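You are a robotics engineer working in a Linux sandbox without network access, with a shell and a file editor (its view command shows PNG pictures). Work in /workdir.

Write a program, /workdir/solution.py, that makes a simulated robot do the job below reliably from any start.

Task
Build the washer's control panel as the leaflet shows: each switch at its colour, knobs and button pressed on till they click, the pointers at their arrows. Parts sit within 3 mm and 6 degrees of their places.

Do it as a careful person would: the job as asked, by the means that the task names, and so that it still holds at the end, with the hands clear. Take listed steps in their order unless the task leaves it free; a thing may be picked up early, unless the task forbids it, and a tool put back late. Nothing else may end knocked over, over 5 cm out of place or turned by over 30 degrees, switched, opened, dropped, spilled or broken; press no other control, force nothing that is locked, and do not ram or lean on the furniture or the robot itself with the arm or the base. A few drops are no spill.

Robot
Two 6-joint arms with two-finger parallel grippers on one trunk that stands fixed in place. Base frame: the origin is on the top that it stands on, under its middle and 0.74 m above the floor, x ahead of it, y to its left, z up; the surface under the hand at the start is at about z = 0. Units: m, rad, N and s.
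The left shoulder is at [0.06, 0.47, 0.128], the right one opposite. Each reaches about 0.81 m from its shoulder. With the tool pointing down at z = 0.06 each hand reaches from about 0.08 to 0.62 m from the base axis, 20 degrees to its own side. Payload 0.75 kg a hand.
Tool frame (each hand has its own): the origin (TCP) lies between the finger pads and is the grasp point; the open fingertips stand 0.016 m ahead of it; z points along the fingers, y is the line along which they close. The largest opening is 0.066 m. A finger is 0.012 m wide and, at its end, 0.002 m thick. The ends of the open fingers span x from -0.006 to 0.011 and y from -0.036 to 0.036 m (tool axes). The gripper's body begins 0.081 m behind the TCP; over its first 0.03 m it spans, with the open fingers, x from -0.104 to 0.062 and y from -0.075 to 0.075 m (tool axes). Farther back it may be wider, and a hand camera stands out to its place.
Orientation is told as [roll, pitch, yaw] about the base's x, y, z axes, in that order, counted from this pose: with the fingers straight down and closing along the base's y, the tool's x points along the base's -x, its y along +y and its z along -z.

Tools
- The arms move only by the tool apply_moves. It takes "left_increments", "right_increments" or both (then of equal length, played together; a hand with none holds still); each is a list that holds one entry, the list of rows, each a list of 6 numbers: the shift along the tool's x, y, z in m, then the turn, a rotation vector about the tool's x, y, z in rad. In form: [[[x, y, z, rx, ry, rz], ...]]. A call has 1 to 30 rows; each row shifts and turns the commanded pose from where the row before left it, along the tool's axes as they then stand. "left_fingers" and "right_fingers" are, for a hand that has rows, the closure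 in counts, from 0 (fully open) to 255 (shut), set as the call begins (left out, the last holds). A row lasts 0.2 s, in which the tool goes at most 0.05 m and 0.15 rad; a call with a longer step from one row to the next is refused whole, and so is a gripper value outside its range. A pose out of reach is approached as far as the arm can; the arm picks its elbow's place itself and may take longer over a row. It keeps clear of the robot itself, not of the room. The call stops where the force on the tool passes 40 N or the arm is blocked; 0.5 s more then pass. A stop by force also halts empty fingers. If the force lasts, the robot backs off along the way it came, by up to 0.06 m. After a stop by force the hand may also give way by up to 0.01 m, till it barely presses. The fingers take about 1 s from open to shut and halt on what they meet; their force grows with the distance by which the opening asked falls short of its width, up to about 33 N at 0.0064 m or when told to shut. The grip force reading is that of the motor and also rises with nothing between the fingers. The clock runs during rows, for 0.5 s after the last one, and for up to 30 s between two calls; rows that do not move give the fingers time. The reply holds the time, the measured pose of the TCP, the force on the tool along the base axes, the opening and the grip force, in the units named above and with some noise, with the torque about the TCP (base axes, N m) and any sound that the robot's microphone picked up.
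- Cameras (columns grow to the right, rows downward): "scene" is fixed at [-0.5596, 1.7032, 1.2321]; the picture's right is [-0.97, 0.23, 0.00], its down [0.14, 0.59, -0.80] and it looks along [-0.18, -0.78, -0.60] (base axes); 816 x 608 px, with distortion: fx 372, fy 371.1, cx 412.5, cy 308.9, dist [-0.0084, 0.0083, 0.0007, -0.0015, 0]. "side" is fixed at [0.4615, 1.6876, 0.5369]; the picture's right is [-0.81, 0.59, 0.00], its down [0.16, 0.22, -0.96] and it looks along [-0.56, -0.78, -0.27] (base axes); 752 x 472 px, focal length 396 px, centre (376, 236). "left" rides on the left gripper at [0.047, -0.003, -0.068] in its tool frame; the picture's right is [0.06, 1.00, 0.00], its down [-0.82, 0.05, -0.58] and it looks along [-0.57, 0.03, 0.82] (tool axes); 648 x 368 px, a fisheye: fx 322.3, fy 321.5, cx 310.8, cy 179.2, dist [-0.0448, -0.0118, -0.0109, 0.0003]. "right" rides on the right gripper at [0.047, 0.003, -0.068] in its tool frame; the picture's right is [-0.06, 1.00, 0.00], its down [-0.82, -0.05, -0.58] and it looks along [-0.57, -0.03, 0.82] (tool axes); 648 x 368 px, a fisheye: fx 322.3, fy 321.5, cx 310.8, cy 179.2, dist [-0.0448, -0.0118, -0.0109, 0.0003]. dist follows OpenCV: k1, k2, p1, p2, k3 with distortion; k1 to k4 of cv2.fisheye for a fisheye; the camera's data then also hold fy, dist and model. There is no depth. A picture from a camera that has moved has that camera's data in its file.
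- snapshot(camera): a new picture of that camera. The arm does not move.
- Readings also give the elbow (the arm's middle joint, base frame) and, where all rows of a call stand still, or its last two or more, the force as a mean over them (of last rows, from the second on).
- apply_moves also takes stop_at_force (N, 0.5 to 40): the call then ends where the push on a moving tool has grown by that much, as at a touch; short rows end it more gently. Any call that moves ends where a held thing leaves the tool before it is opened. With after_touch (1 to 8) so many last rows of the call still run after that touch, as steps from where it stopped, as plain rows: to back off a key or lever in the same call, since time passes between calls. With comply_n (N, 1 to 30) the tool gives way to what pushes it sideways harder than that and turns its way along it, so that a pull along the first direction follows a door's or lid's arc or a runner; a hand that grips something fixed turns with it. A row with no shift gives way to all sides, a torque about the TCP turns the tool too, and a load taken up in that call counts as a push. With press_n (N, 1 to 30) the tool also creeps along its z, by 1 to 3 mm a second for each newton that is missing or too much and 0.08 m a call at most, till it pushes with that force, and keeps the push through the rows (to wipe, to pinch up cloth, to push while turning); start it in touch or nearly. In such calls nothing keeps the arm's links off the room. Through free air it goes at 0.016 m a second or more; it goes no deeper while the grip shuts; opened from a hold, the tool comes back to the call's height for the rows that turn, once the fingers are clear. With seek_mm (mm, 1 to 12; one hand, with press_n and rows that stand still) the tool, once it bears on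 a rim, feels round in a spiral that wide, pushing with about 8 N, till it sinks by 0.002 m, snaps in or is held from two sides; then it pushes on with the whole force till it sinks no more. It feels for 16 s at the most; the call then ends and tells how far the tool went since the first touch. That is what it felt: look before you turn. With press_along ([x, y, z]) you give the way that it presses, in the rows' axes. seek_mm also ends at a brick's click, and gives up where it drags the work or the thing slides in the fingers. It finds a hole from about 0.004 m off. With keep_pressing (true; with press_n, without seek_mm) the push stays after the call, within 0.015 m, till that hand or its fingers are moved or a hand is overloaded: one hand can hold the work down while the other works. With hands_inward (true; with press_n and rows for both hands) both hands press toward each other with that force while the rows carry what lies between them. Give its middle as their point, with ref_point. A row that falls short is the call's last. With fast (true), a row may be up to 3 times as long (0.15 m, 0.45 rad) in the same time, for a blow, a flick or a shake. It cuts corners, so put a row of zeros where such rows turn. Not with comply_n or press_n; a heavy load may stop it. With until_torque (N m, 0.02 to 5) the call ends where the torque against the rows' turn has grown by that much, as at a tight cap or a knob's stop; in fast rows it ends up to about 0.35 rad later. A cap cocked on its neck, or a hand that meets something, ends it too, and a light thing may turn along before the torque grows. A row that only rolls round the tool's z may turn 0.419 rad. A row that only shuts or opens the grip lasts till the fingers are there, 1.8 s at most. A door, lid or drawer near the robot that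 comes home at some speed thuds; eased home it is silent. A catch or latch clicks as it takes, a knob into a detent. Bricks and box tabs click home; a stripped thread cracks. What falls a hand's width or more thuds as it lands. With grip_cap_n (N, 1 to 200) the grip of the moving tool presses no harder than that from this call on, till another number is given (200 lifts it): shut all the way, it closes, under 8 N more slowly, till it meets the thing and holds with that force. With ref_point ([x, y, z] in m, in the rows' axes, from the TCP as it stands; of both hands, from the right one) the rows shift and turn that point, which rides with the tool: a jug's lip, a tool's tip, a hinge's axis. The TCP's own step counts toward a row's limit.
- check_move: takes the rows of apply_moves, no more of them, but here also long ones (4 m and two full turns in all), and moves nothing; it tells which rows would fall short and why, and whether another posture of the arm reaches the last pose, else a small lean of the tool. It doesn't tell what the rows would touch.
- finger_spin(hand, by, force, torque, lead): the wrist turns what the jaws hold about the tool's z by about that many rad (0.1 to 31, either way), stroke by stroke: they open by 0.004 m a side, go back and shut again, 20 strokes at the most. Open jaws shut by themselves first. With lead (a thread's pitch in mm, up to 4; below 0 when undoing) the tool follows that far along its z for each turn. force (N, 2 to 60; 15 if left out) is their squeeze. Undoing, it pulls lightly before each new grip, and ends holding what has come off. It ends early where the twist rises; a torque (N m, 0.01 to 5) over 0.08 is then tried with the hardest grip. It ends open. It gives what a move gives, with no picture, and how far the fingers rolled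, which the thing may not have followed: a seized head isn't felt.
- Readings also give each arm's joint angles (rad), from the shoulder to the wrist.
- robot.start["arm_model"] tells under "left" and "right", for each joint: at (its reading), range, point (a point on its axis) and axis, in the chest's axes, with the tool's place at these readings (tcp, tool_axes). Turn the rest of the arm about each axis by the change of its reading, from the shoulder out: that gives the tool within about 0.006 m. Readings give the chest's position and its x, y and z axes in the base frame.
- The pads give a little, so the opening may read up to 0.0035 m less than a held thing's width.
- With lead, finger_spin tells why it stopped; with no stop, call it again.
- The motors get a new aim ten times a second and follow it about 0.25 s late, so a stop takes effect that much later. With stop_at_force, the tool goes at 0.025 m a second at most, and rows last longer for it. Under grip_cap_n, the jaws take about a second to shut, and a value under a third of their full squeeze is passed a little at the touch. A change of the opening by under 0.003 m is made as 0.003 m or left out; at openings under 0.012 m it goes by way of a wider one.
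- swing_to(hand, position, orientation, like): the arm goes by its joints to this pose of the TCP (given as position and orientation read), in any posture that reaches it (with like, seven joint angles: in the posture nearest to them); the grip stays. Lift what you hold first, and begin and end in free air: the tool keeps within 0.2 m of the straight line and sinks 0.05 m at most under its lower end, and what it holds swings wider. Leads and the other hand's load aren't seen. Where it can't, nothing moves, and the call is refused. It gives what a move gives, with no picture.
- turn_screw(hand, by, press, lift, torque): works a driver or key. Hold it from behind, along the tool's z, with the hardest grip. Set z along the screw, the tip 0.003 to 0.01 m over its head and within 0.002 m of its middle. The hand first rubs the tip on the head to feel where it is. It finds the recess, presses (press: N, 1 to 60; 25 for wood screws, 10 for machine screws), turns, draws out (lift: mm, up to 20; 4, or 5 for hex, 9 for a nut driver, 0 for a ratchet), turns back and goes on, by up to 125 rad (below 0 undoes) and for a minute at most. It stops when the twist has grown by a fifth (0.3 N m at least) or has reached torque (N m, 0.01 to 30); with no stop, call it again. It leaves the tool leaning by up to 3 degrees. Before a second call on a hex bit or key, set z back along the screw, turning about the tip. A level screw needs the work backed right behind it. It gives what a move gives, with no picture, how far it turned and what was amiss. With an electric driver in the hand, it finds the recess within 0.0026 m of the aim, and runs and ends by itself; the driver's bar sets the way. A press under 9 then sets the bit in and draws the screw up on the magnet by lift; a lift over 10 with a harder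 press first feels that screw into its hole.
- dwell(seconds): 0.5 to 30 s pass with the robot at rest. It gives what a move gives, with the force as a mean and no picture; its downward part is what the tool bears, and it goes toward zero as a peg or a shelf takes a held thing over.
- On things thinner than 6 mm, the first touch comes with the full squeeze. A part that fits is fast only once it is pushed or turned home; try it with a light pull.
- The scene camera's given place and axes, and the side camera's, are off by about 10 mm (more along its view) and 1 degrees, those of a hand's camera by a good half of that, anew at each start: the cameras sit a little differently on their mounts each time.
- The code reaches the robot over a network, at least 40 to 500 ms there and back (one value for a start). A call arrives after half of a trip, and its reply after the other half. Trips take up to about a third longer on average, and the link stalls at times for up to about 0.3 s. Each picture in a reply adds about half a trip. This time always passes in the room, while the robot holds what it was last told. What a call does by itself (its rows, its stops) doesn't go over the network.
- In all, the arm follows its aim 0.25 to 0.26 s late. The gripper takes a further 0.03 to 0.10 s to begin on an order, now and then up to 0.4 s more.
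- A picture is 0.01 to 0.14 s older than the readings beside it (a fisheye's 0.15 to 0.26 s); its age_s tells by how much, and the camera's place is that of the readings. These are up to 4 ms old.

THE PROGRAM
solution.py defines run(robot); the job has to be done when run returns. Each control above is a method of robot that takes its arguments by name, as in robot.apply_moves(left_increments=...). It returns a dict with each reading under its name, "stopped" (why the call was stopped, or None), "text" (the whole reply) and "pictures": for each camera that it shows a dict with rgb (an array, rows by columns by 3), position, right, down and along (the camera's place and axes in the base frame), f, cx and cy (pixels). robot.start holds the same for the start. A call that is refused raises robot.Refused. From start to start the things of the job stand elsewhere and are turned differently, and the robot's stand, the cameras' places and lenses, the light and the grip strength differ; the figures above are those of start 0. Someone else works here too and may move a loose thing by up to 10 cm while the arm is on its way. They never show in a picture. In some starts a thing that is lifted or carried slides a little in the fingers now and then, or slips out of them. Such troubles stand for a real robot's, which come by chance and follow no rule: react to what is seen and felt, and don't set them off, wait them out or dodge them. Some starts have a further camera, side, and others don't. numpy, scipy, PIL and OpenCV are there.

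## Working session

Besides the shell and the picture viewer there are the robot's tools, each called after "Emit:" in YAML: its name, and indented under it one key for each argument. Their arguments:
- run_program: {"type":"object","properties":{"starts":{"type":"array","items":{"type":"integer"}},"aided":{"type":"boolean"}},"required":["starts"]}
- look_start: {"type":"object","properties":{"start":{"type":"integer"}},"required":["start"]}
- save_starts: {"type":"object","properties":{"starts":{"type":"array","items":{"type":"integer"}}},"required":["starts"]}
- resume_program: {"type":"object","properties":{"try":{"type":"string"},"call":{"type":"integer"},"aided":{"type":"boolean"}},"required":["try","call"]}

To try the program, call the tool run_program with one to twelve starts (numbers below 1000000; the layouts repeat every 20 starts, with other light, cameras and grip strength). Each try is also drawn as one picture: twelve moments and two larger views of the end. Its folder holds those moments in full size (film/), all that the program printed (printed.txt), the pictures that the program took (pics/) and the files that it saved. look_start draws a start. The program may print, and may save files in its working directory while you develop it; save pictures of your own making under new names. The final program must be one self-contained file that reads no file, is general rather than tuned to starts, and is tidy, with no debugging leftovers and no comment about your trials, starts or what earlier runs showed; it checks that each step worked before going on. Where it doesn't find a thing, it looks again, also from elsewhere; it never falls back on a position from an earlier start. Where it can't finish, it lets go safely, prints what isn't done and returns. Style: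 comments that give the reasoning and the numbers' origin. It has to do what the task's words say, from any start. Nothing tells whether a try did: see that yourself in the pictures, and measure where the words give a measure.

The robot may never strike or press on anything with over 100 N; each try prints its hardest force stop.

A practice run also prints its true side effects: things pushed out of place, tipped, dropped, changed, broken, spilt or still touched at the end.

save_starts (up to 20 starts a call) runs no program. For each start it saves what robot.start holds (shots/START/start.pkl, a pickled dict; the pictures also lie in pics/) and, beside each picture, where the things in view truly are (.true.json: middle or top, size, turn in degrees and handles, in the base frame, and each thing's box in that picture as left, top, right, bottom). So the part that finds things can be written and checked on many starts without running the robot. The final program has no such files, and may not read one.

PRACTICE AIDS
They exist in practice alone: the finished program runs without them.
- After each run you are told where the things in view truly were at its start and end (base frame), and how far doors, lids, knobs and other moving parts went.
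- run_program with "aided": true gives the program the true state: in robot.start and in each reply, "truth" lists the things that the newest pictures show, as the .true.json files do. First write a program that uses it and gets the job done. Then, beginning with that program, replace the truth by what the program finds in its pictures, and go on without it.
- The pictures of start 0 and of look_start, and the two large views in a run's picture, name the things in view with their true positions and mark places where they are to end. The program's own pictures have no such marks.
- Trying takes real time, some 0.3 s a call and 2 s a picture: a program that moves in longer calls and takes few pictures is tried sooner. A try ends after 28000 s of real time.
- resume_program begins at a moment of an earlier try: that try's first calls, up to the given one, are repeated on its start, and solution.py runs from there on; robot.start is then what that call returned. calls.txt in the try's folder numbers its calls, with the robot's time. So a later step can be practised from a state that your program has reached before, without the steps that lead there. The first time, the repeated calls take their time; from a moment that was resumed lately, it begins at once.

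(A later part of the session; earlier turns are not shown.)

```bash
cd /workdir; cat src/45_views.py src/47_things.py src/70_plan.py; cat exp/log.py build.py; ls src
```

```text
# ---------------------------------------------------------------------------
# Pictures of the bench
# ---------------------------------------------------------------------------

CELL = 2.5 * MM


class View(Image):
    """A picture together with the camera's true pose."""

    def __init__(self, picture, hand):
        super().__init__(picture, hand.balance)
        self.hand, self.joints = hand, hand.joints
        self.screens = [(hand.cam_tool, fingers_shape(hand.width), 1 * MM)]
        self.place()

    def place(self):
        """Works out where the camera was, by the hand's present calibration."""
        self.base_cam = self.hand.pose_at(self.joints) @ inverse(self.hand.cam_tool)
        self.cam_base = inverse(self.base_cam)

    def colours(self, points):
        return self.sample(self.lens.pixels(carry(self.cam_base, points)))

    def shows(self, points):
        """Which points lie in plain view: near, not at a grazing angle and not behind the fingers."""
        rays = points - self.base_cam[:3, 3]
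        distance = np.linalg.norm(rays, axis=-1)
        seen = (distance < 0.5) & (-rays[..., 2] > 0.35 * distance)
        seen[seen] = self.clear(carry(self.cam_base, points[seen]))
        return seen

    def fit(self, shape, pose, shift_mm, turn_deg, reach_mm, others=(), start=None):
        """Fits a shape near a pose in the base frame; the result's place is in that frame too."""
        reach = reach_mm * MM * self.lens.focal[0] / np.linalg.norm(pose[:3, 3] - self.base_cam[:3, 3])
        reaches = [each for each in (18, 12, 8, 5) if each < 1.25 * reach] + [3, 2, 2]
        screens = [(self.cam_base @ part.pose, part.shape, 1 * MM) for part in others]
        fit = Fit(self, shape, self.cam_base @ (pose if start is None else start), self.cam_base @ pose,
                  weights(shift_mm, turn_deg), reaches, screens)
        fit.view, fit.place = self, self.base_cam @ fit.pose
        return fit


class TopView:
    """What some views show of a level plane, as seen from straight above, within an area.

    The area is given by its low and high corner, and holds the middles of the things sought; the
    border takes in the rest of them.
    """

    def __init__(self, views, height, area, border):
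        self.area = area
        low, high = area[0] - border, area[1] + border
        self.points = np.stack(np.meshgrid(*map(np.arange, low, high, [CELL] * 2), [height], indexing="ij"), -1)[:, :, 0]
        total, count = np.zeros(self.points.shape, np.float32), np.zeros(self.points.shape[:2], np.float32)
        for view in views:
            seen = view.shows(self.points)
            total[seen] += view.colours(self.points[seen])
            count += seen
        self.seen = np.minimum(count, 1)
        self.rgb = total / np.maximum(count, 1)[..., None]

    def patches(self, cue, half_mm, yaws=(0,), count=4, most=0.6, band_mm=1000):
        """The likeliest poses of a rectangle that has more of a cue inside than around it.

        Contrast counts up to most, so that a small vivid thing can't outdo a large pale one, and
        only within a band along the outline.
        """
        if not self.seen.any():
            return []
        signal = self.rgb @ CUE_MIX[CUE_INDEX[cue]] / (self.rgb.mean(axis=2) + 25)
        signal = np.clip(signal - np.median(signal[self.seen > 0]), -most, most) * self.seen
        span = int((np.hypot(*half_mm) + 15) * MM / CELL)
        around = np.mgrid[-span:span + 1, -span:span + 1].transpose(1, 2, 0) * CELL / MM

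        def mean(mask):
            mask = np.float32(mask / mask.sum())
            sums = [cv2.filter2D(each, -1, mask, borderType=cv2.BORDER_CONSTANT) for each in (signal, self.seen)]
            return sums[0] / (sums[1] + 0.2)

        scores = []
        for yaw in yaws:
            outside = (np.abs(around @ rot(Z * yaw)[:2, :2]) - half_mm).max(axis=2)
            scores.append(mean((outside < 0) & (outside > -band_mm)) - mean((outside > 2) & (outside < 14)))
        best = np.max(scores, axis=0) * within(self.area, self.points)
        apart = int(min(half_mm) * MM / CELL) * 2 + 1
        peaks = np.argwhere((best == cv2.dilate(best, np.ones((apart, apart)))) & (best > 0.08 * most))
        peaks = sorted(map(tuple, peaks), key=lambda cell: -best[cell])[:count]
        return [upright(self.points[cell] * [1, 1, 0], yaws[np.argmax([score[cell] for score in scores])])
                for cell in peaks]


def within(area, points):
    return np.all((points[..., :2] >= area[0]) & (points[..., :2] <= area[1]), axis=-1)


def area_around(pose, radius):
    return pose[:2, 3] + np.array([[-radius], [radius]])


# ---------------------------------------------------------------------------
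# The things of the job: how each is found in a picture, held and seated
# ---------------------------------------------------------------------------

# Where things can lie: between the mast and the leaflet, and short of the wall on the right.
BENCH = np.array([[0.06, -0.56], [0.54, 0.6]])
# Right fits find half of the expected edges or more, wrong ones about a third.
GOOD_MATCH = 0.5
DOWN = np.diag([-1.0, 1, -1])
# The middle of that part of the pads which does the holding, in the tool frame.
PAD = np.array([0.003, 0, 0.010])
# Leaning the hand gains up to 0.09 m of reach; any more and its body comes down on the shafts.
TILTS = np.array([0, 9, -9, 17, -17, 25, -25]) * DEG


def grasp_at(point_mm, turn, tilt):
    """The tool's pose on a part: the pads at a point, closing along a turned y, the hand leaning about that line."""
    return frame(np.array(point_mm) * MM, rot(Z * turn) @ rot(Y * tilt) @ DOWN) @ frame(-PAD)


class Part:
    """A thing of the job: its shape and, once seen, its pose in the base frame.

    seat is its place in the chassis's frame, rim the height above that from which it is guided
    (or stopped), width what lies between the fingers and half its footprint's half sizes.
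    """

    def __init__(self, name, shape, seat_mm, rim_mm, width_mm, half_mm):
        self.name, self.shape = name, shape
        self.seat, self.half = frame(np.array(seat_mm) * MM), np.array(half_mm) * MM
        self.rim, self.width = rim_mm * MM, width_mm * MM
        self.pose, self.fitted = None, False

    def covers(self, pose, margin):
        return np.all(np.abs((inverse(self.pose) @ pose)[:2, 3]) < self.half + margin)

    def spot(self, view, area, others):
        """The fits of this part wherever in an area the view hints at it and no other part is."""
        return [self.fit_loose(view, guess, others) for guess in self.guesses(view, area)
                if not any(other.covers(guess, 3 * MM) for other in others)]

    def fit_loose(self, view, guess, others):
        return view.fit(self.shape, guess, [6, 6, 2], [1, 1, 20], 5, others)

    def fit_held(self, view, pose):
        """It may have slid in the fingers, so the fit sets out from all round the expected pose."""
        starts = [frame(shift * MM) @ pose for shift in [0 * Z, -4 * Z, *(3 * rot(np.outer(range(4), Z) * 90 * DEG) @ X)]]
        return best_of(view.fit(self.shape, pose, [3, 3, 1.5], 3, 3, start=start) for start in starts)


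def best_of(fits):
    return max(fits, key=lambda fit: fit.worth, default=None)


# A small part stands on the bench or on a tray's floor, which is 4 mm higher.
FLOOR = 2 * MM


class Switch(Part):
    def __init__(self, colour):
        super().__init__(f"{colour} switch", switch_shape(colour), (SLOTS[colour], 0, PLATE_TOP),
                         POCKET_TOP - PLATE_TOP, 23.4, (switch_half_width(colour), 12))
        self.colour = colour
        # The fingertips keep 3.5 mm above the pocket's rim.
        self.grasps = [grasp_at((0, 0, 17.5), turn, tilt) for turn in (0, np.pi) for tilt in TILTS]

    def guesses(self, view, area):
        seeds = TopView([view], 0.015, area, 0.03).patches(self.colour, (13, 13), count=3)
        return [seed @ upright(Z * FLOOR, yaw) for seed in seeds for yaw in np.arange(12) * 30 * DEG]


class Cap(Part):
    """A knob or the button."""

    def __init__(self, kind, colour):
        radius, height = CAPS[kind]
        # Pressed home, it keeps 1 mm above the fascia.
        seat = WALL_TOP + FASCIA_TOP + 1
        super().__init__(kind, cap_shape(kind), (SLOTS[colour], 0, seat), PLATE_TOP + SHAFT_TOP - seat,
                         2 * radius, (radius, radius))
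        self.radius, self.height = radius * MM, height * MM
        self.grasps = [grasp_at((0, 0, height - 5.5), turn, tilt) for turn in np.arange(24) * 15 * DEG for tilt in TILTS]

    def guesses(self, view, area):
        cue = "teal" if self.name == "button" else "grey"
        seeds = TopView([view], 0.014, area, 0.04).patches(cue, self.half / MM, count=10, most=0.4)
        return [self.pointing(view, raised(seed, FLOOR)) for seed in seeds]

    def fit_loose(self, view, guess, others):
        first = super().fit_loose(view, guess, others)
        return view.fit(self.shape, self.pointing(view, first.place), 2, [1, 1, 5], 1, others)

    def pointing(self, view, pose):
        """The pose, turned so that its y runs along the teal pointer. The button has none."""
        if self.name == "button":
            return pose
        angles = np.arange(90) * 4 * DEG
        lines = rot(np.outer(angles, Z)) @ Y
        points = lines[:, None] * np.linspace(0.3, 0.85, 8)[:, None] * self.radius + Z * (self.height - 0.7 * MM)
        teal = (view.colours(carry(pose, points)) @ CUES["teal"]).mean(axis=1)
        peak = np.maximum(teal - (teal.max() + np.median(teal)) / 2, 0)
        return pose @ upright([0, 0, 0], np.angle(peak @ np.exp(1j * angles)))


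class Fascia(Part):
    def __init__(self):
        # Its holes pass the shafts with 2 mm to spare; the chassis's pins, 8 mm high, are the close fit.
        super().__init__("fascia", fascia_shape(), (0, 0, WALL_TOP), 8, 5.8, (140, 42))
        self.grasps = [grasp_at((0, LIP_Y, 13), turn, tilt) for turn in (0, np.pi) for tilt in TILTS]

    def guesses(self, view, area):
        seeds = TopView([view], 0.015, area, 0.16).patches("grey", (140, 43), np.arange(24) * 7.5 * DEG, 3, 0.35)
        # It lies on two sticks, 14 mm up, or has slid off them with its lip down.
        return [seed @ upright([0, 0, 0.014], yaw) @ frame([x, 0, 0], rot(-X * tilt))
                for seed in seeds for yaw in (0, np.pi) for tilt in (0, 18 * DEG) for x in (-0.012, 0, 0.012)]

    def fit_loose(self, view, guess, others):
        return view.fit(self.shape, guess, [15, 8, 5], [8, 3, 6], 12, others)


class Chassis(Part):
    def __init__(self):
        super().__init__("chassis", chassis_shape(), (0, 0, 0), 0, 10.4, (138, 46))
        self.fitted = True

    def guesses(self, view, area):
        """Any two of the coloured patches fix a pose. Their true spacing also corrects the camera's height."""
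        top, eye = TopView([view], PLATE_TOP * MM, area + [[-0.1], [0.1]], 0.03), view.base_cam[:3, 3]
        found = [(SLOTS[colour] * MM, raised(seed, PLATE_TOP * MM)[:3, 3])
                 for colour in ("blue", "red", "yellow", "green") for seed in top.patches(colour, (11, 11), count=3)]
        poses = []
        for (x, first), (other_x, second) in permutations(found, 2):
            scale = (other_x - x) / (np.linalg.norm(second - first) + 1e-9)
            if 0.75 < scale < 1.35:
                middle = upright(eye + scale * ((first + second) / 2 - eye), np.arctan2(*(second - first)[1::-1]))
                poses.append(middle @ frame([-(x + other_x) / 2, 31 * MM, -PLATE_TOP * MM]))
        return poses

    def fit_loose(self, view, guess, others):
        return view.fit(self.shape, guess, 15, 5, 9, others)


def tray_rim(views, area):
    """Points along the rim of the tray that stands in an area: 310 by 250 mm and 14 mm high."""
    found = TopView(views, 0.012, area, 0.17).patches("beige", (154, 124), np.arange(-12, 13, 1.5) * DEG, 1, 0.15, 12)
    corners = np.array([(1, 1, 1), (-1, 1, 1), (-1, -1, 1), (1, -1, 1), (1, 1, 1)]) * [0.154, 0.124, 0.014]
    rim = np.concatenate([np.linspace(*ends, 60) for ends in zip(corners, corners[1:])])
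    note("tray", [(pose[:2, 3] * 1e3, yaw_of(pose) / DEG) for pose in found])  # dev
    return carry(found[0], rim) if found else np.zeros((0, 3))


# ---------------------------------------------------------------------------
# Sliding the chassis into an arm's reach
#
# The chassis weighs more than the hands may carry, so a hand takes it by an end wall and slides
# it. Places of the chassis are rows of x, y and yaw.
# ---------------------------------------------------------------------------

# The wall is held beside the switch, with the pads this high (mm).
HITCH = np.array([132.5, 27, 26])
# Friction acts at the corners, about this far from the middle.
FRICTION_RADIUS = 0.13
STRIDE = 0.015
# The hand's body needs so much room from the mast's axis.
MAST_ROOM = 0.135
# From the pads to the wrist.
HAND_LENGTH = 0.21


def spin(vectors, yaws):
    cos, sin = np.cos(yaws), np.sin(yaws)
    x, y = vectors[..., 0], vectors[..., 1]
    return np.stack([cos * x - sin * y, sin * x + cos * y], axis=-1)


def shortfall(hand, places, point, lean, tilt):
    """By how much (m) the hand misses working at a point of the chassis, or has to spare if below zero.

    It leans toward its shoulder by the tilt: along a direction of the chassis, or along any if that is None.
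    """
    spot = places[:, :2] + spin(point, places[:, 2])
    away = spot - hand.chain.shoulder[:2]
    along = unit(away) if lean is None else spin(lean, places[:, 2])
    away = away - along * np.sign((along * away).sum(1, keepdims=True)) * HAND_LENGTH * np.sin(tilt)
    stretch = np.hypot(np.linalg.norm(away, axis=1), point[2] + HAND_LENGTH * np.cos(tilt) - hand.chain.shoulder[2])
    return np.maximum(stretch - WORK_STRETCH, MAST_ROOM - np.linalg.norm(spot, axis=1))


def shortfalls(hand, places, parts, tilt):
    """The same for each of some parts at their seats. Only a round part can be held from any side."""
    return np.array([shortfall(hand, places, carry(part.seat @ part.grasps[0], PAD),
                               None if isinstance(part, Cap) else X, tilt) for part in parts])


def slid(places, hitch, shift):
    """The places after the hitch has been pulled by a small shift; the chassis follows like a trailer."""
    arm = spin(hitch, places[:, 2])
    turn = (arm[:, 0] * shift[..., 1] - arm[:, 1] * shift[..., 0]) / (FRICTION_RADIUS ** 2 + (arm ** 2).sum(1))
    yaws = places[:, 2] + turn
    return np.c_[places[:, :2] + arm + shift - spin(hitch, yaws), yaws]


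def room(places, obstacles):
    """How far the chassis is from the nearest obstacle (rows of x and y), or from the bench's front and the leaflet."""
    local = np.abs(spin(obstacles - places[:, None, :2], -places[:, 2:])) - [0.14, 0.046]
    depth = np.abs(np.cos(places[:, 2])) * 0.14 + np.abs(np.sin(places[:, 2])) * 0.046
    return np.minimum(local.max(axis=2).min(axis=1), np.minimum(places[:, 0] - depth - 0.03, 0.49 - places[:, 0] - depth))


def slides_from(places, hands, obstacles):
    """All free slides from some places. Yields them in batches: hand, hitch, origins, shifts and end places."""
    headings = spin(X * STRIDE, np.arange(24) * 15 * DEG)
    # A slide keeps 12 mm from everything, or at least gets no nearer than it began.
    needed = np.minimum(room(places, obstacles) - 1 * MM, 12 * MM)
    for hand, end, side in product(hands, (-1, 1), (-1, 1)):
        hitch = HITCH * [end, side, 1] * MM

        def held(rows):
            # Leaning in over the chassis, the fingers would hit a shaft; upright they may stand on either side.
            outward = side * (spin(Y, rows[:, 2]) * (hand.chain.shoulder[:2] - rows[:, :2])).sum(1) > 0
            return shortfall(hand, rows, hitch, Y, 0) * ~outward + shortfall(hand, rows, hitch, Y, TILTS.max()) * outward < 0

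        origins = np.repeat(np.flatnonzero(held(places)), len(headings))
        shifts, ends = np.resize(headings, (len(origins), 2)), places[origins]
        for count in range(1, 15):
            ends = slid(ends, hitch, shifts)
            free = held(ends) & (room(ends, obstacles) > needed[origins])
            origins, shifts, ends = origins[free], shifts[free], ends[free]
            if not len(ends):
                break
            yield hand, hitch, origins, shifts * count, ends


def plan_slides(place, worker, parts, hands, obstacles):
    """The fewest slides (hand, hitch, shift) after which the worker reaches the seats of all these parts.

    It is a beam search. If it finds no way, it gives the one that came nearest, and by how much that misses.
    """
    places, plans, lengths = place[None], [[]], np.zeros(1)
    nearest = (np.inf, [])
    for _ in range(4):
        batches = list(slides_from(places, hands, obstacles))
        if not batches:
            break
        owners = np.concatenate([np.full(len(batch[2]), index) for index, batch in enumerate(batches)])
        origins, shifts, ends = (np.concatenate([batch[column] for batch in batches]) for column in (2, 3, 4))
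        gone = lengths[origins] + np.linalg.norm(shifts, axis=1)
        # The aim is 10 mm to spare; beyond that, the less the hand has to lean the better.
        miss = np.maximum(shortfalls(worker, ends, parts, TILTS.max()) + 0.01, 0).sum(axis=0)
        strain = np.maximum(shortfalls(worker, ends, parts, 9 * DEG) + 0.02, 0).max(axis=0)
        order = np.argsort(miss + 0.3 * strain + 0.02 * gone + 0.01 * (miss > 0))
        # One from each coarse cell keeps the beam varied.
        firsts = np.unique((ends[order] / [0.025, 0.025, 12 * DEG]).round(), axis=0, return_index=True)[1]
        kept = order[np.sort(firsts)[:60]]
        plans = [plans[origins[index]] + [(*batches[owners[index]][:2], shifts[index])] for index in kept]
        places, lengths = ends[kept], gone[kept]
        if miss[kept[0]] < nearest[0] - 0.005 or miss[kept[0]] == 0:
            nearest = (miss[kept[0]], plans[0])
        if nearest[0] == 0:
            break
    return nearest




import pickle, time, traceback
np.set_printoptions(precision=1, suppress=True, linewidth=200)
REC = None
NOTES = None
def note(*a):
    global NOTES
    if NOTES is None: NOTES = open('notes.txt', 'w')
    print('[%d %.0f]' % (len(REC.log) - 1, REC.t) if REC else '', *['%.2f' % x if isinstance(x, float) else x for x in a], file=NOTES, flush=True)
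def tw(t): return np.r_[t[:3] / MM, t[3:] / DEG]
def tpose(t):
    if 'fascia' in t['name']: return frame(t['centre'], rot(Z * t['yaw'] * DEG) @ rot(-X * t['tilt'] * DEG)) @ frame([0, 0, -0.0105])
    return upright([t['centre'][0], t['centre'][1], t['foot_top_z'][0]], t['yaw'] * DEG) @ frame([0, -0.0052 if 'switch' in t['name'] else 0, 0])
def note_part(what, part, fit, *more):
    pose = part.pose if fit is None else fit.place
    if pose is None: return note(what, part.name, 'NOT FOUND')
    T = [t for t in REC.known() if part.name in t['name'] and 'tray' not in t['name']]
    t = min(T, key=lambda t: np.linalg.norm(tpose(t)[:3, 3] - pose[:3, 3]), default=None)
    note(what, part.name, *(['w%.2f n%d' % (fit.worth, fit.size)] if fit else []), (pose[:3, 3] * 1e3).round().astype(int), round(yaw_of(pose) / DEG),
         *(['err', tw(twist_between(tpose(t), pose)), 'tilt%d' % t['tilt']] if t else []), *more)
def note_move(arm, pose, step, free):
    REC.log[-1]['goal'] = (arm.side, pose, arm.tool, step, free, arm.learned.copy())


class Recorder:
    """Wraps the robot and keeps every reply."""
    def __init__(s, robot):
        global REC; REC = s
        s._robot = robot; s.start = robot.start; s.Refused = robot.Refused; s.log = []; s.tag = ''; s.t = 0; s.truth = []; s.old = {}; s.t0 = time.time()
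        s.rec('start', {}, robot.start)
    def known(s): return [t for ts in s.old.values() for t in ts]
    def rec(s, name, kw, r):
        d = {k: v for k, v in r.items() if k != 'pictures'}; s.t = r.get('time_s', s.t)
        if r.get('truth'):
            s.truth = r['truth']
            for n in {t['name'] for t in s.truth}:
                new = [t for t in s.truth if t['name'] == n]
                s.old[n] = new + ([t for t in s.old.get(n, []) if all(np.linalg.norm(np.subtract(t['centre'], u['centre'])) > 0.02 for u in new)] if n == 'small knob' and len(new) < 3 else [])
        d['pictures'] = {c: {**{k: v for k, v in p.items() if k != 'rgb'}, 'png': cv2.imencode('.jpg', np.ascontiguousarray(p['rgb']), [cv2.IMWRITE_JPEG_QUALITY, 98, cv2.IMWRITE_JPEG_SAMPLING_FACTOR, cv2.IMWRITE_JPEG_SAMPLING_FACTOR_444])[1].tobytes()} for c, p in r.get('pictures', {}).items()}
        s.log.append(dict(name=name, kw=kw, r=d, tag=s.tag))
        if r.get('heard'): note('HEARD', r['heard'])
    def __getattr__(s, name):
        def call(**kw):
            r = getattr(s._robot, name)(**kw); s.rec('snap' if name == 'snapshot' else name, kw, r); return r
        return call
    def save(s):
        pickle.dump(s.log, open('log.pkl', 'wb')); note('real', time.time() - s.t0, 'cpu', time.process_time())


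_view_init = View.__init__
def _init(self, picture, hand):
    _view_init(self, picture, hand)
    REC.log[-1]['view'] = dict(side=hand.side, base_cam=self.base_cam, cam_tool=hand.cam_tool, width=hand.width, balance=hand.balance, joints=hand.joints)
View.__init__ = _init
_run = run
def run(robot):
    try: _run(robot)
    except Exception:
        print(traceback.format_exc()[-900:]); note('CRASH', traceback.format_exc()); REC.save()
"""build.py [final]: joins the sources into solution.py"""
import glob,sys
s=''.join(open(f).read().rstrip('\n')+'\n\n\n' for f in sorted(glob.glob('/workdir/src/*.py'))).rstrip('\n')+'\n'
if 'final' in sys.argv: s=''.join(l for l in s.splitlines(True) if not l.rstrip().endswith('# dev'))
else: s+=open('/workdir/exp/log.py').read()
open('/workdir/solution.py','w').write(s)
10_geometry.py
20_shapes.py
25_parts.py
40_edges.py
45_views.py
47_things.py
50_arm.py
60_hand.py
70_plan.py
80_job.py
```

```bash
cd /workdir; cat runs/007_start101/printed.txt; grep -v '^\S* \S*   z \|calibrated\|sighted' runs/007_start101/notes.txt | cut -c1-220 | head -150
```

```text
Fitting the large knob: it doesn't sit in its place
Fitting the large knob: it doesn't go in
Fitting the large knob: it doesn't go in
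Fitting the large knob: the large knob is nowhere to be seen
Stopped: the large knob couldn't be fitted
Not fitted: large knob, small knob, button
[3 6] fingers left 1.00 [ 2.3 -2.3 -7.2  0.1 -0.5 -0.3] [86.3 82.8 83.2]
[9 14] sight left 0.79 83.30
[9 14] sight left 0.89 73.99
[9 14] sight left 0.91 375.87
[14 25] sight left 0.92 550.18
[17 33] sight left 0.95 392.29
[21 43] sight left 0.92 548.42
[25 55] sight left 0.81 471.42
[30 70] sight left 0.92 350.16
[33 78] sight left 0.92 562.88
[36 86] fingers right 0.99 [-7.   1.8  1.2 -0.5  0.5 -0.2] [90.6 90.6 92. ]
[42 93] sight right 1.00 7.04
[42 93] sight right 0.85 87.80
[42 93] sight right 0.88 193.95
[45 102] sight right 0.93 343.63
[48 108] sight right 0.91 294.80
[51 114] sight right 0.89 389.21
[53 121] sight right 0.88 276.28
[55 126] sight right 0.86 233.08
[55 126] tray [(array([360., 335.]), np.float64(0.0))]
[55 126] tray [(array([ 380. , -267.5]), np.float64(0.0))]
[55 126] surveyed fascia w0.91 n252 [ 445 -368   13] -149 err [ 4.3  0.6 -0.4  0.8  0.5 -0.2] tilt1
[55 126] surveyed blue switch w0.68 n45 [422 395   2] -84 err [ 1.   0.1 -1.9  0.1 -0.  -0.7] tilt0
[55 126] surveyed red switch w0.78 n65 [332 368   2] -58 err [ 2.1 -2.2 -1.6 -0.1 -0.1 -0.5] tilt0
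[55 126] surveyed black switch w0.71 n54 [399 317   3] -58 err [ 2.4 -2.6 -1.1  0.3  0.1 -0. ] tilt0
[55 126] surveyed yellow switch w0.80 n60 [276 365   2] -77 err [ 2.5 -1.9 -1.9 -0.1 -0.1  0.1] tilt0
[55 126] surveyed green switch w0.80 n62 [286 224   2] 88 err [-3.1  1.8 -1.9 -0.2  0.1 -0.5] tilt0
[55 126] surveyed button w0.75 n41 [ 493 -222    2] -2 err [ 2.5 -1.3 -1.7  0.  -0.2 88.2] tilt0
[55 126] surveyed large knob w0.75 n58 [373 -93   1] -136 err [ 4.1 -0.4  1.1  0.3  0.1  0.3] tilt0
[55 126] surveyed small knob w0.67 n53 [ 330 -161    1] 90 err [-3.1  1.2 -2.9 -0.   0.   4.6] tilt0
[55 126] surveyed small knob w0.66 n56 [288 -97   1] 118 err [-0.9  3.9  1.   0.2 -0.2  2.4] tilt0
[55 126] surveyed small knob w0.62 n45 [ 434 -178    2] 6 err [-1.2 -1.4 -2.5  0.  -0.2 -0.1] tilt0
[56 152] grasp blue switch cost 5.35 tilt/gap/rolls/stretch 25.00 1.79 [-0.9 -2.2] [414.8 531.3]
[62 164] hover blue switch w0.00 n0 [422 395   2] -84 err [-76.4 -39.6  -1.9   0.1  -0.   -1.7] tilt0
[68 176] searched blue switch w0.65 n63 [471 321   2] -82 err [ 4.2 -1.2 -1.5  0.1  0.2  0.4] tilt0
[68 176] grasp blue switch cost 33.37 tilt/gap/rolls/stretch -25.00 -9.43 [2.3 0.9] [491.2 535.6]
[74 190] hover blue switch w0.74 n97 [470 323   5] -81 err [ 1.8 -2.5  0.8 -0.1 -0.2  0.8] tilt0
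[80 201]   at grasp [-0.3  0.9  1.7 -0.3 -0.4  0. ]
[81 203]   closed 22.90 [-0.   1.   1.9 -0.3 -0.4  0. ]
[87 216] held blue switch w0.75 n99 [440  17  31] 167 err [ 3.2  2.4  1.   0.2 -2.8 -0.9] tilt1 [ 2.5 -0.   1.9  0.3 -2.6  0.1]
[87 216] panel chassis w0.81 n114 [347  39   0] 167 err [ 1.4  1.4 -0.3  0.1  0.   0.1] tilt0
[106 245] held blue switch w0.74 n100 [443  17  26] 167 err [ 1.9  2.4  1.5 -0.9  0.2 -0.4] tilt2 [ 0.  -0.1  0.1 -0.1  0.4  0.1]
[106 245] panel chassis w0.79 n114 [347  39   0] 167 err [ 1.5  1.4 -0.4  0.2  0.  -0. ] tilt0
[119 264] held blue switch w0.73 n97 [443  19  25] 167 err [ 2.1  1.7  1.3 -0.4 -0.6 -0.7] tilt1 [-0.  -0.   0.  -0.   0.  -0.1]
[119 264] panel chassis w0.79 n108 [348  39   0] 167 err [ 1.2  1.2 -0.3  0.2  0.1 -0. ] tilt0
[135 290] CONFIRM blue switch w0.69 n55 [444  17   8] 168 err [ 1.4  2.7  0.6 -0.2 -0.2  0.6] tilt0 [ 0.8  0.1  0.7 -0.4 -0.3  0.7] 
[135 290] grasp red switch cost 3.30 tilt/gap/rolls/stretch 17.00 2.44 [-0.5 -2.3] [355.7 514.5]
[141 302] hover red switch w0.76 n81 [331 370   4] -57 err [ 0.5 -2.3  0.5 -0.  -0.7 -0.3] tilt0
[147 314]   at grasp [ 0.3 -0.1 -0.5  0.1 -0.2  0.1]
[148 315]   closed 22.90 [ 0.3 -0.3  0.4  0.3 -0.1  0. ]
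[153 327] held red switch w0.65 n57 [393  28  29] 167 err [ 1.7  2.3  0.5  0.3  2.  -1.2] tilt1 [-0.2  0.2 -0.  -0.2  1.9 -0.3]
[153 327] panel chassis w0.63 n193 [347  39   0] 167 err [ 2.1  2.   0.1  0.1 -0.1 -0.1] tilt0
[172 356] held red switch w0.61 n55 [393  29  25] 167 err [ 2.5  2.7  0.5  1.1 -0.3 -0.8] tilt1 [ 0.1  0.4 -0.   1.2 -0.2  0.1]
[172 356] panel chassis w0.62 n188 [347  39   0] 167 err [ 2.   1.9  0.2  0.2 -0.2 -0.1] tilt0
[189 383] CONFIRM red switch w0.68 n70 [392  27   7] 168 err [ 3.3  2.7 -0.4 -0.2 -2.   0.7] tilt0 [ 0.9  0.8 -0.4 -0.3 -1.8  0.8] 
[189 383] grasp black switch cost 2.16 tilt/gap/rolls/stretch 0.00 3.50 [-0.6 -2.4] [387.4 521.2]
[194 394] hover black switch w0.78 n103 [397 319   5] -59 err [-0.1 -2.8  1.4 -0.2 -0.9 -0.6] tilt0
[200 405]   at grasp [ 0.4 -0.8  0.8  0.8  0.3  0. ]
[201 407]   closed 22.90 [ 0.8 -0.2  1.   0.6  0.4 -0.4]
[206 419] held black switch w0.72 n85 [336  42  28] 167 err [ 2.8  2.7  1.2  0.7 -0.6  0. ] tilt1 [ 1.   0.4  0.2  0.6 -0.3  0.2]
[206 419] panel chassis w0.77 n202 [346  38   0] 167 err [ 2.3  2.1 -0.2  0.2 -0.1  0. ] tilt0
[225 450] CONFIRM black switch w0.69 n89 [339  40   9] 166 err [ 1.5  2.7  1.8 -0.3  0.2 -0.8] tilt0 [-0.8  0.4  2.  -0.4  0.4 -0.8] 
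[225 450] grasp yellow switch cost 1.61 tilt/gap/rolls/stretch 0.00 3.50 [2.2 0.8] [258.8 487.6]
[230 462] hover yellow switch w0.75 n101 [274 367   4] -77 err [ 0.6 -2.7 -0.1  0.4 -0.6  0.4] tilt0
[236 474]   at grasp [ 1.3 -0.3  0.6 -0.5  0.1 -0.1]
[237 476]   closed 22.90 [ 1.2 -0.2  0.9 -0.5  0.1 -0.1]
[241 486] held yellow switch w0.76 n90 [284  53  30] 167 err [ 2.3  1.6  0.7  0.2 -0.3 -0. ] tilt1 [-0.6 -0.1  1.1  0.3 -0.2  0.3]
[241 486] panel chassis w0.74 n226 [347  39   0] 167 err [ 1.9  1.8 -0.3  0.1  0.2 -0. ] tilt0
[260 517] CONFIRM yellow switch w0.78 n102 [284  53   9] 167 err [ 3.5  2.3  1.6 -0.4 -1.7  0. ] tilt0 [ 1.   0.5  2.2 -0.5 -1.9  0. ] 
[260 517] grasp green switch cost 1.57 tilt/gap/rolls/stretch 0.00 3.50 [-0.8  0.9] [350.9 459. ]
[264 524] hover green switch w0.79 n103 [286 225   6] 89 err [-1.7  2.1  1.5 -0.2  0.6 -0.1] tilt0
[270 535]   at grasp [-0.  -0.7  0.6  0.3 -0.1  0. ]
[271 537]   closed 22.90 [-0.  -0.7  1.3  0.2 -0.1  0.1]
[275 546] held green switch w0.78 n90 [241  64  28] 168 err [ 3.2  1.8  1.6  0.3 -1.   0.6] tilt0 [ 0.2 -0.1  0.5  0.3 -1.2  0.7]
[275 546] panel chassis w0.64 n234 [347  39   0] 167 err [ 1.9  1.7 -0.1  0.   0.3  0.1] tilt0
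[297 580] CONFIRM green switch w0.74 n96 [241  63   8] 167 err [ 2.4  2.   0.9 -0.6 -0.1  0.1] tilt0 [-0.   0.4  1.7 -0.6 -0.4  0. ] 
[298 584] grasp fascia cost 3.71 tilt/gap/rolls/stretch 17.00 4.71 [ 2.6 -1.6] [362.9 543.7]
[303 596] panel chassis w0.68 n283 [347  39   0] 167 err [ 2.2  1.2  0.4  0.1  0.2 -0.1] tilt0
[303 596] grasp fascia cost 3.81 tilt/gap/rolls/stretch 17.00 4.71 [ 2.6 -1.6] [362.9 544.6]
[311 616] hover fascia w0.75 n215 [ 445 -366   14] -149 err [ 3.1 -0.8  0.2  0.9  0.7 -0.2] tilt1
[317 629]   at grasp [-0.2  0.5 -0.5 -0.5 -0.2  0.1]
[318 630]   closed 5.30 [ 0.5 -1.  -0.1  0.   0.  -0.3]
[325 649] held fascia w0.62 n61 [347  38  66] 167 err [ 2.1  3.3  1.5 -1.8 -0.1 -0.3] tilt0 [ 0.5  1.5  0.6 -1.7 -0.3  0.2]
[345 679] held fascia w0.52 n77 [346  40  58] 167 err [ 3.3  3.4  1.2  4.5 -2.  -0.5] tilt3 [ 0.9 -0.8  0.2  0.7 -2.8 -0.2]
[364 709] CONFIRM fascia w0.65 n149 [347  38  36] 167 err [ 1.4  3.4  1.2 -3.1  0.4 -0.3] tilt0 [-0.7  1.2  1.4 -3.2  0.2 -0.2] 
[364 709] grasp small knob cost 6.47 tilt/gap/rolls/stretch 25.00 2.65 [-1.6  2.6] [365.3 550.3]
[368 715] hover small knob w0.87 n126 [ 328 -159    8] 85 err [-1.3  2.4  3.7 -0.2 -0.1 -0.1] tilt0
[374 726]   at grasp [-0.8  0.3  0.4 -0.1  0.1 -0.2]
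[375 728]   closed 27.90 [-0.6  0.3  0.6 -0.   0.2 -0.2]
[382 747] held small knob w0.51 n64 [444  16  63] 175 err [ 3.3  0.7  1.8 -0.1 -1.1 -1.9] tilt1 [ 0.4 -0.4 -0.7 -0.1 -1.5  7.9]
[382 747] panel fascia w0.75 n175 [346  40  34] 167 err [ 3.1  1.7 -0.4 -3.1  0.2  0.1] tilt0
[402 778]   press -0.11 [1.5 1.1 9.2] 27.60 
[403 780]   press -0.42 [ 0.1 -0.3 10.4] 27.60 
[404 781]   press -0.44 [ 3.2  2.8 11.4] 27.60 
[405 782]   press -0.57 [ 4.5  4.2 13.3] 27.60 
[406 784]   press -0.57 [ 0.9  0.4 12.7] 27.60 
[407 785]   press -0.58 [ 1.8  1.4 13.2] 27.60 
[408 786]   press -0.70 [ 3.3  2.9 15.3] 27.60 
[409 788]   press -0.71 [ 2.4  2.1 15.6] 27.60 
[410 789]   press -0.70 [-3.  -4.1 14.6] 27.60 
[411 790]   press -0.80 [-3.2 -4.6 14.6] 27.60 
[412 791]   press -0.80 [-2.1 -2.9 16.4] 27.60 
[413 793]   press -0.91 [-2.3 -4.  17.4] 27.60 
[414 794]   press -1.02 [-3.6 -5.7 18.1] 27.60 
[415 795] HEARD snap
[415 795]   press -1.72 [-3.7 -5.4 20.4] 27.60 snap
[421 805] CONFIRM small knob w0.66 n101 [444  18  40] 170 err [ 2.7  1.7  2.3 -1.5 -0.6 -0.4] tilt0 [-1.  -0.7  1.8  1.6 -0.9  2.5] snap
[421 805] grasp small knob cost 1.41 tilt/gap/rolls/stretch 25.00 8.15 [-1.5 -2.8] [407.5 510.8]
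[429 825] hover small knob w0.89 n133 [289 -95   3] 116 err [-0.4  2.5  3.1 -0.1 -0.  -0.3] tilt0
[435 836]   at grasp [-0.7  0.3 -0.2 -0.4 -0.1 -0.1]
[436 838]   closed 27.90 [-0.6  0.2  0.2 -0.3  0.1 -0.1]
[440 846] held small knob w0.50 n64 [393  30  65] 167 err [ 2.6  0.7  3.5 -3.1 -0.1 -0.7] tilt3 [ 0.  -0.4 -0.4 -0.  -0.6  0.2]
[440 846] panel fascia w0.79 n165 [347  40  34] 167 err [ 2.   1.4 -0.9 -3.1  0.1  0. ] tilt0
[457 872]   press -0.10 [-1.  -1.4  7.8] 27.90 
[458 873]   press -0.20 [-0.4 -0.9  9.3] 27.90 
[459 875]   press -0.24 [ 1.   2.  11.8] 27.90 
[460 876]   press -0.24 [-1.2 -2.  11.8] 27.90 
[461 877]   press -0.37 [ 0.   0.2 12.1] 27.90 
[462 879]   press -0.48 [-0.7 -0.9 13.8] 27.90 
[463 880]   press -0.48 [-1.2 -1.7 14.7] 27.90 
[464 881]   press -0.28 [-2.3 -3.5 15.7] 27.90 
[465 882]   press -0.50 [-0.9 -0.9 17.8] 27.90 
[466 884] HEARD snap
[466 884]   press -1.11 [-1.6 -2.3 18.2] 27.90 snap
[472 893] CONFIRM small knob w0.64 n98 [394  29  40] 168 err [ 2.2  0.6  2.4 -1.5 -0.3 -1. ] tilt0 [-0.3  0.1  2.8  1.6 -0.5  0.9] snap
[472 893] grasp large knob cost 1.69 tilt/gap/rolls/stretch 25.00 5.98 [ 1.8 -2.7] [448.9 496.2]
[478 914] hover large knob w0.87 n136 [373 -91   2] -137 err [ 3.1 -1.4  2.5  0.   0.2 -0.5] tilt0
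[484 925]   at grasp [-1.1 -0.4  0.5 -0.1 -0.1  0.3]
[485 927]   closed 35.80 [-0.7 -0.2  1.2 -0.4  0.2  0.3]
[491 949] held large knob w0.58 n81 [339  41  64] 168 err [ 2.4  1.3  3.6 -3.7  1.4 -0.5] tilt4 [-0.1 -0.2  0.7 -0.8  1.   1.8]
[491 949] panel fascia w0.82 n195 [348  40  33] 167 err [ 1.7  1.7 -1.2 -3.1  0.   0. ] tilt0
[513 982] held large knob w0.58 n80 [340  41  60] 168 err [ 2.6  1.4  2.8 -1.1 -1.  -0.4] tilt2 [ 0.1  0.3  0.1  1.9 -1.2  0.4]
[513 982] panel fascia w0.83 n192 [348  40  34] 167 err [ 1.4  1.8 -0.8 -3.1  0.   0.1] tilt0
[524 998] held large knob w0.57 n79 [340  41  60] 167 err [ 2.8  1.2  3.3 -2.1 -0.4 -0.3] tilt2 [ 0.1  0.1 -0.1  0.6 -0.3 -0.2]
[524 998] panel fascia w0.84 n196 [348  40  34] 167 err [ 1.7  1.7 -0.9 -3.1 -0.   0.1] tilt0
[544 1029]   press -0.01 [-0.2 -0.   9.6] 35.80 
[545 1031]   press -0.24 [ 0.6  1.1 11.4] 35.80 
[546 1032]   press -0.14 [-0.5  0.1 12.4] 35.80 
[547 1033]   press -0.57 [ 0.5  1.8 13.9] 35.80 
[548 1035]   press -0.48 [-0.2  0.4 13.9] 35.80 
[549 1036]   press -0.69 [-1.7 -2.8 14.3] 35.80 
[550 1037]   press -0.69 [-2.1 -3.5 15.4] 35.80 
[551 1039]   press -0.79 [-2.6 -4.3 17.8] 35.80 
[552 1040] HEARD snap
[552 1040]   press -1.30 [-3.2 -5.  19.6] 35.80 snap
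[558 1049] CONFIRM large knob w0.66 n105 [339  41  41] 169 err [ 3.1  1.5  2.7 -1.5 -0.3 -0.4] tilt0 [ 1.3  0.3  3.1  1.6 -0.3  1.5] snap
[558 1049] TROUBLE large knob it doesn't sit in its place
[563 1057] grasp large knob cost 1.15 tilt/gap/rolls/stretch 25.00 10.92 [2.7 2.7] [503.7 497.1]
[567 1069] hover large knob w0.61 n97 [338  41  41] 169 err [ 3.5  1.3  2.7 -1.4 -0.3 -0. ] tilt0
[573 1080]   at grasp [-0.2  0.4 -0.  -0.4 -0.3  0. ]
```

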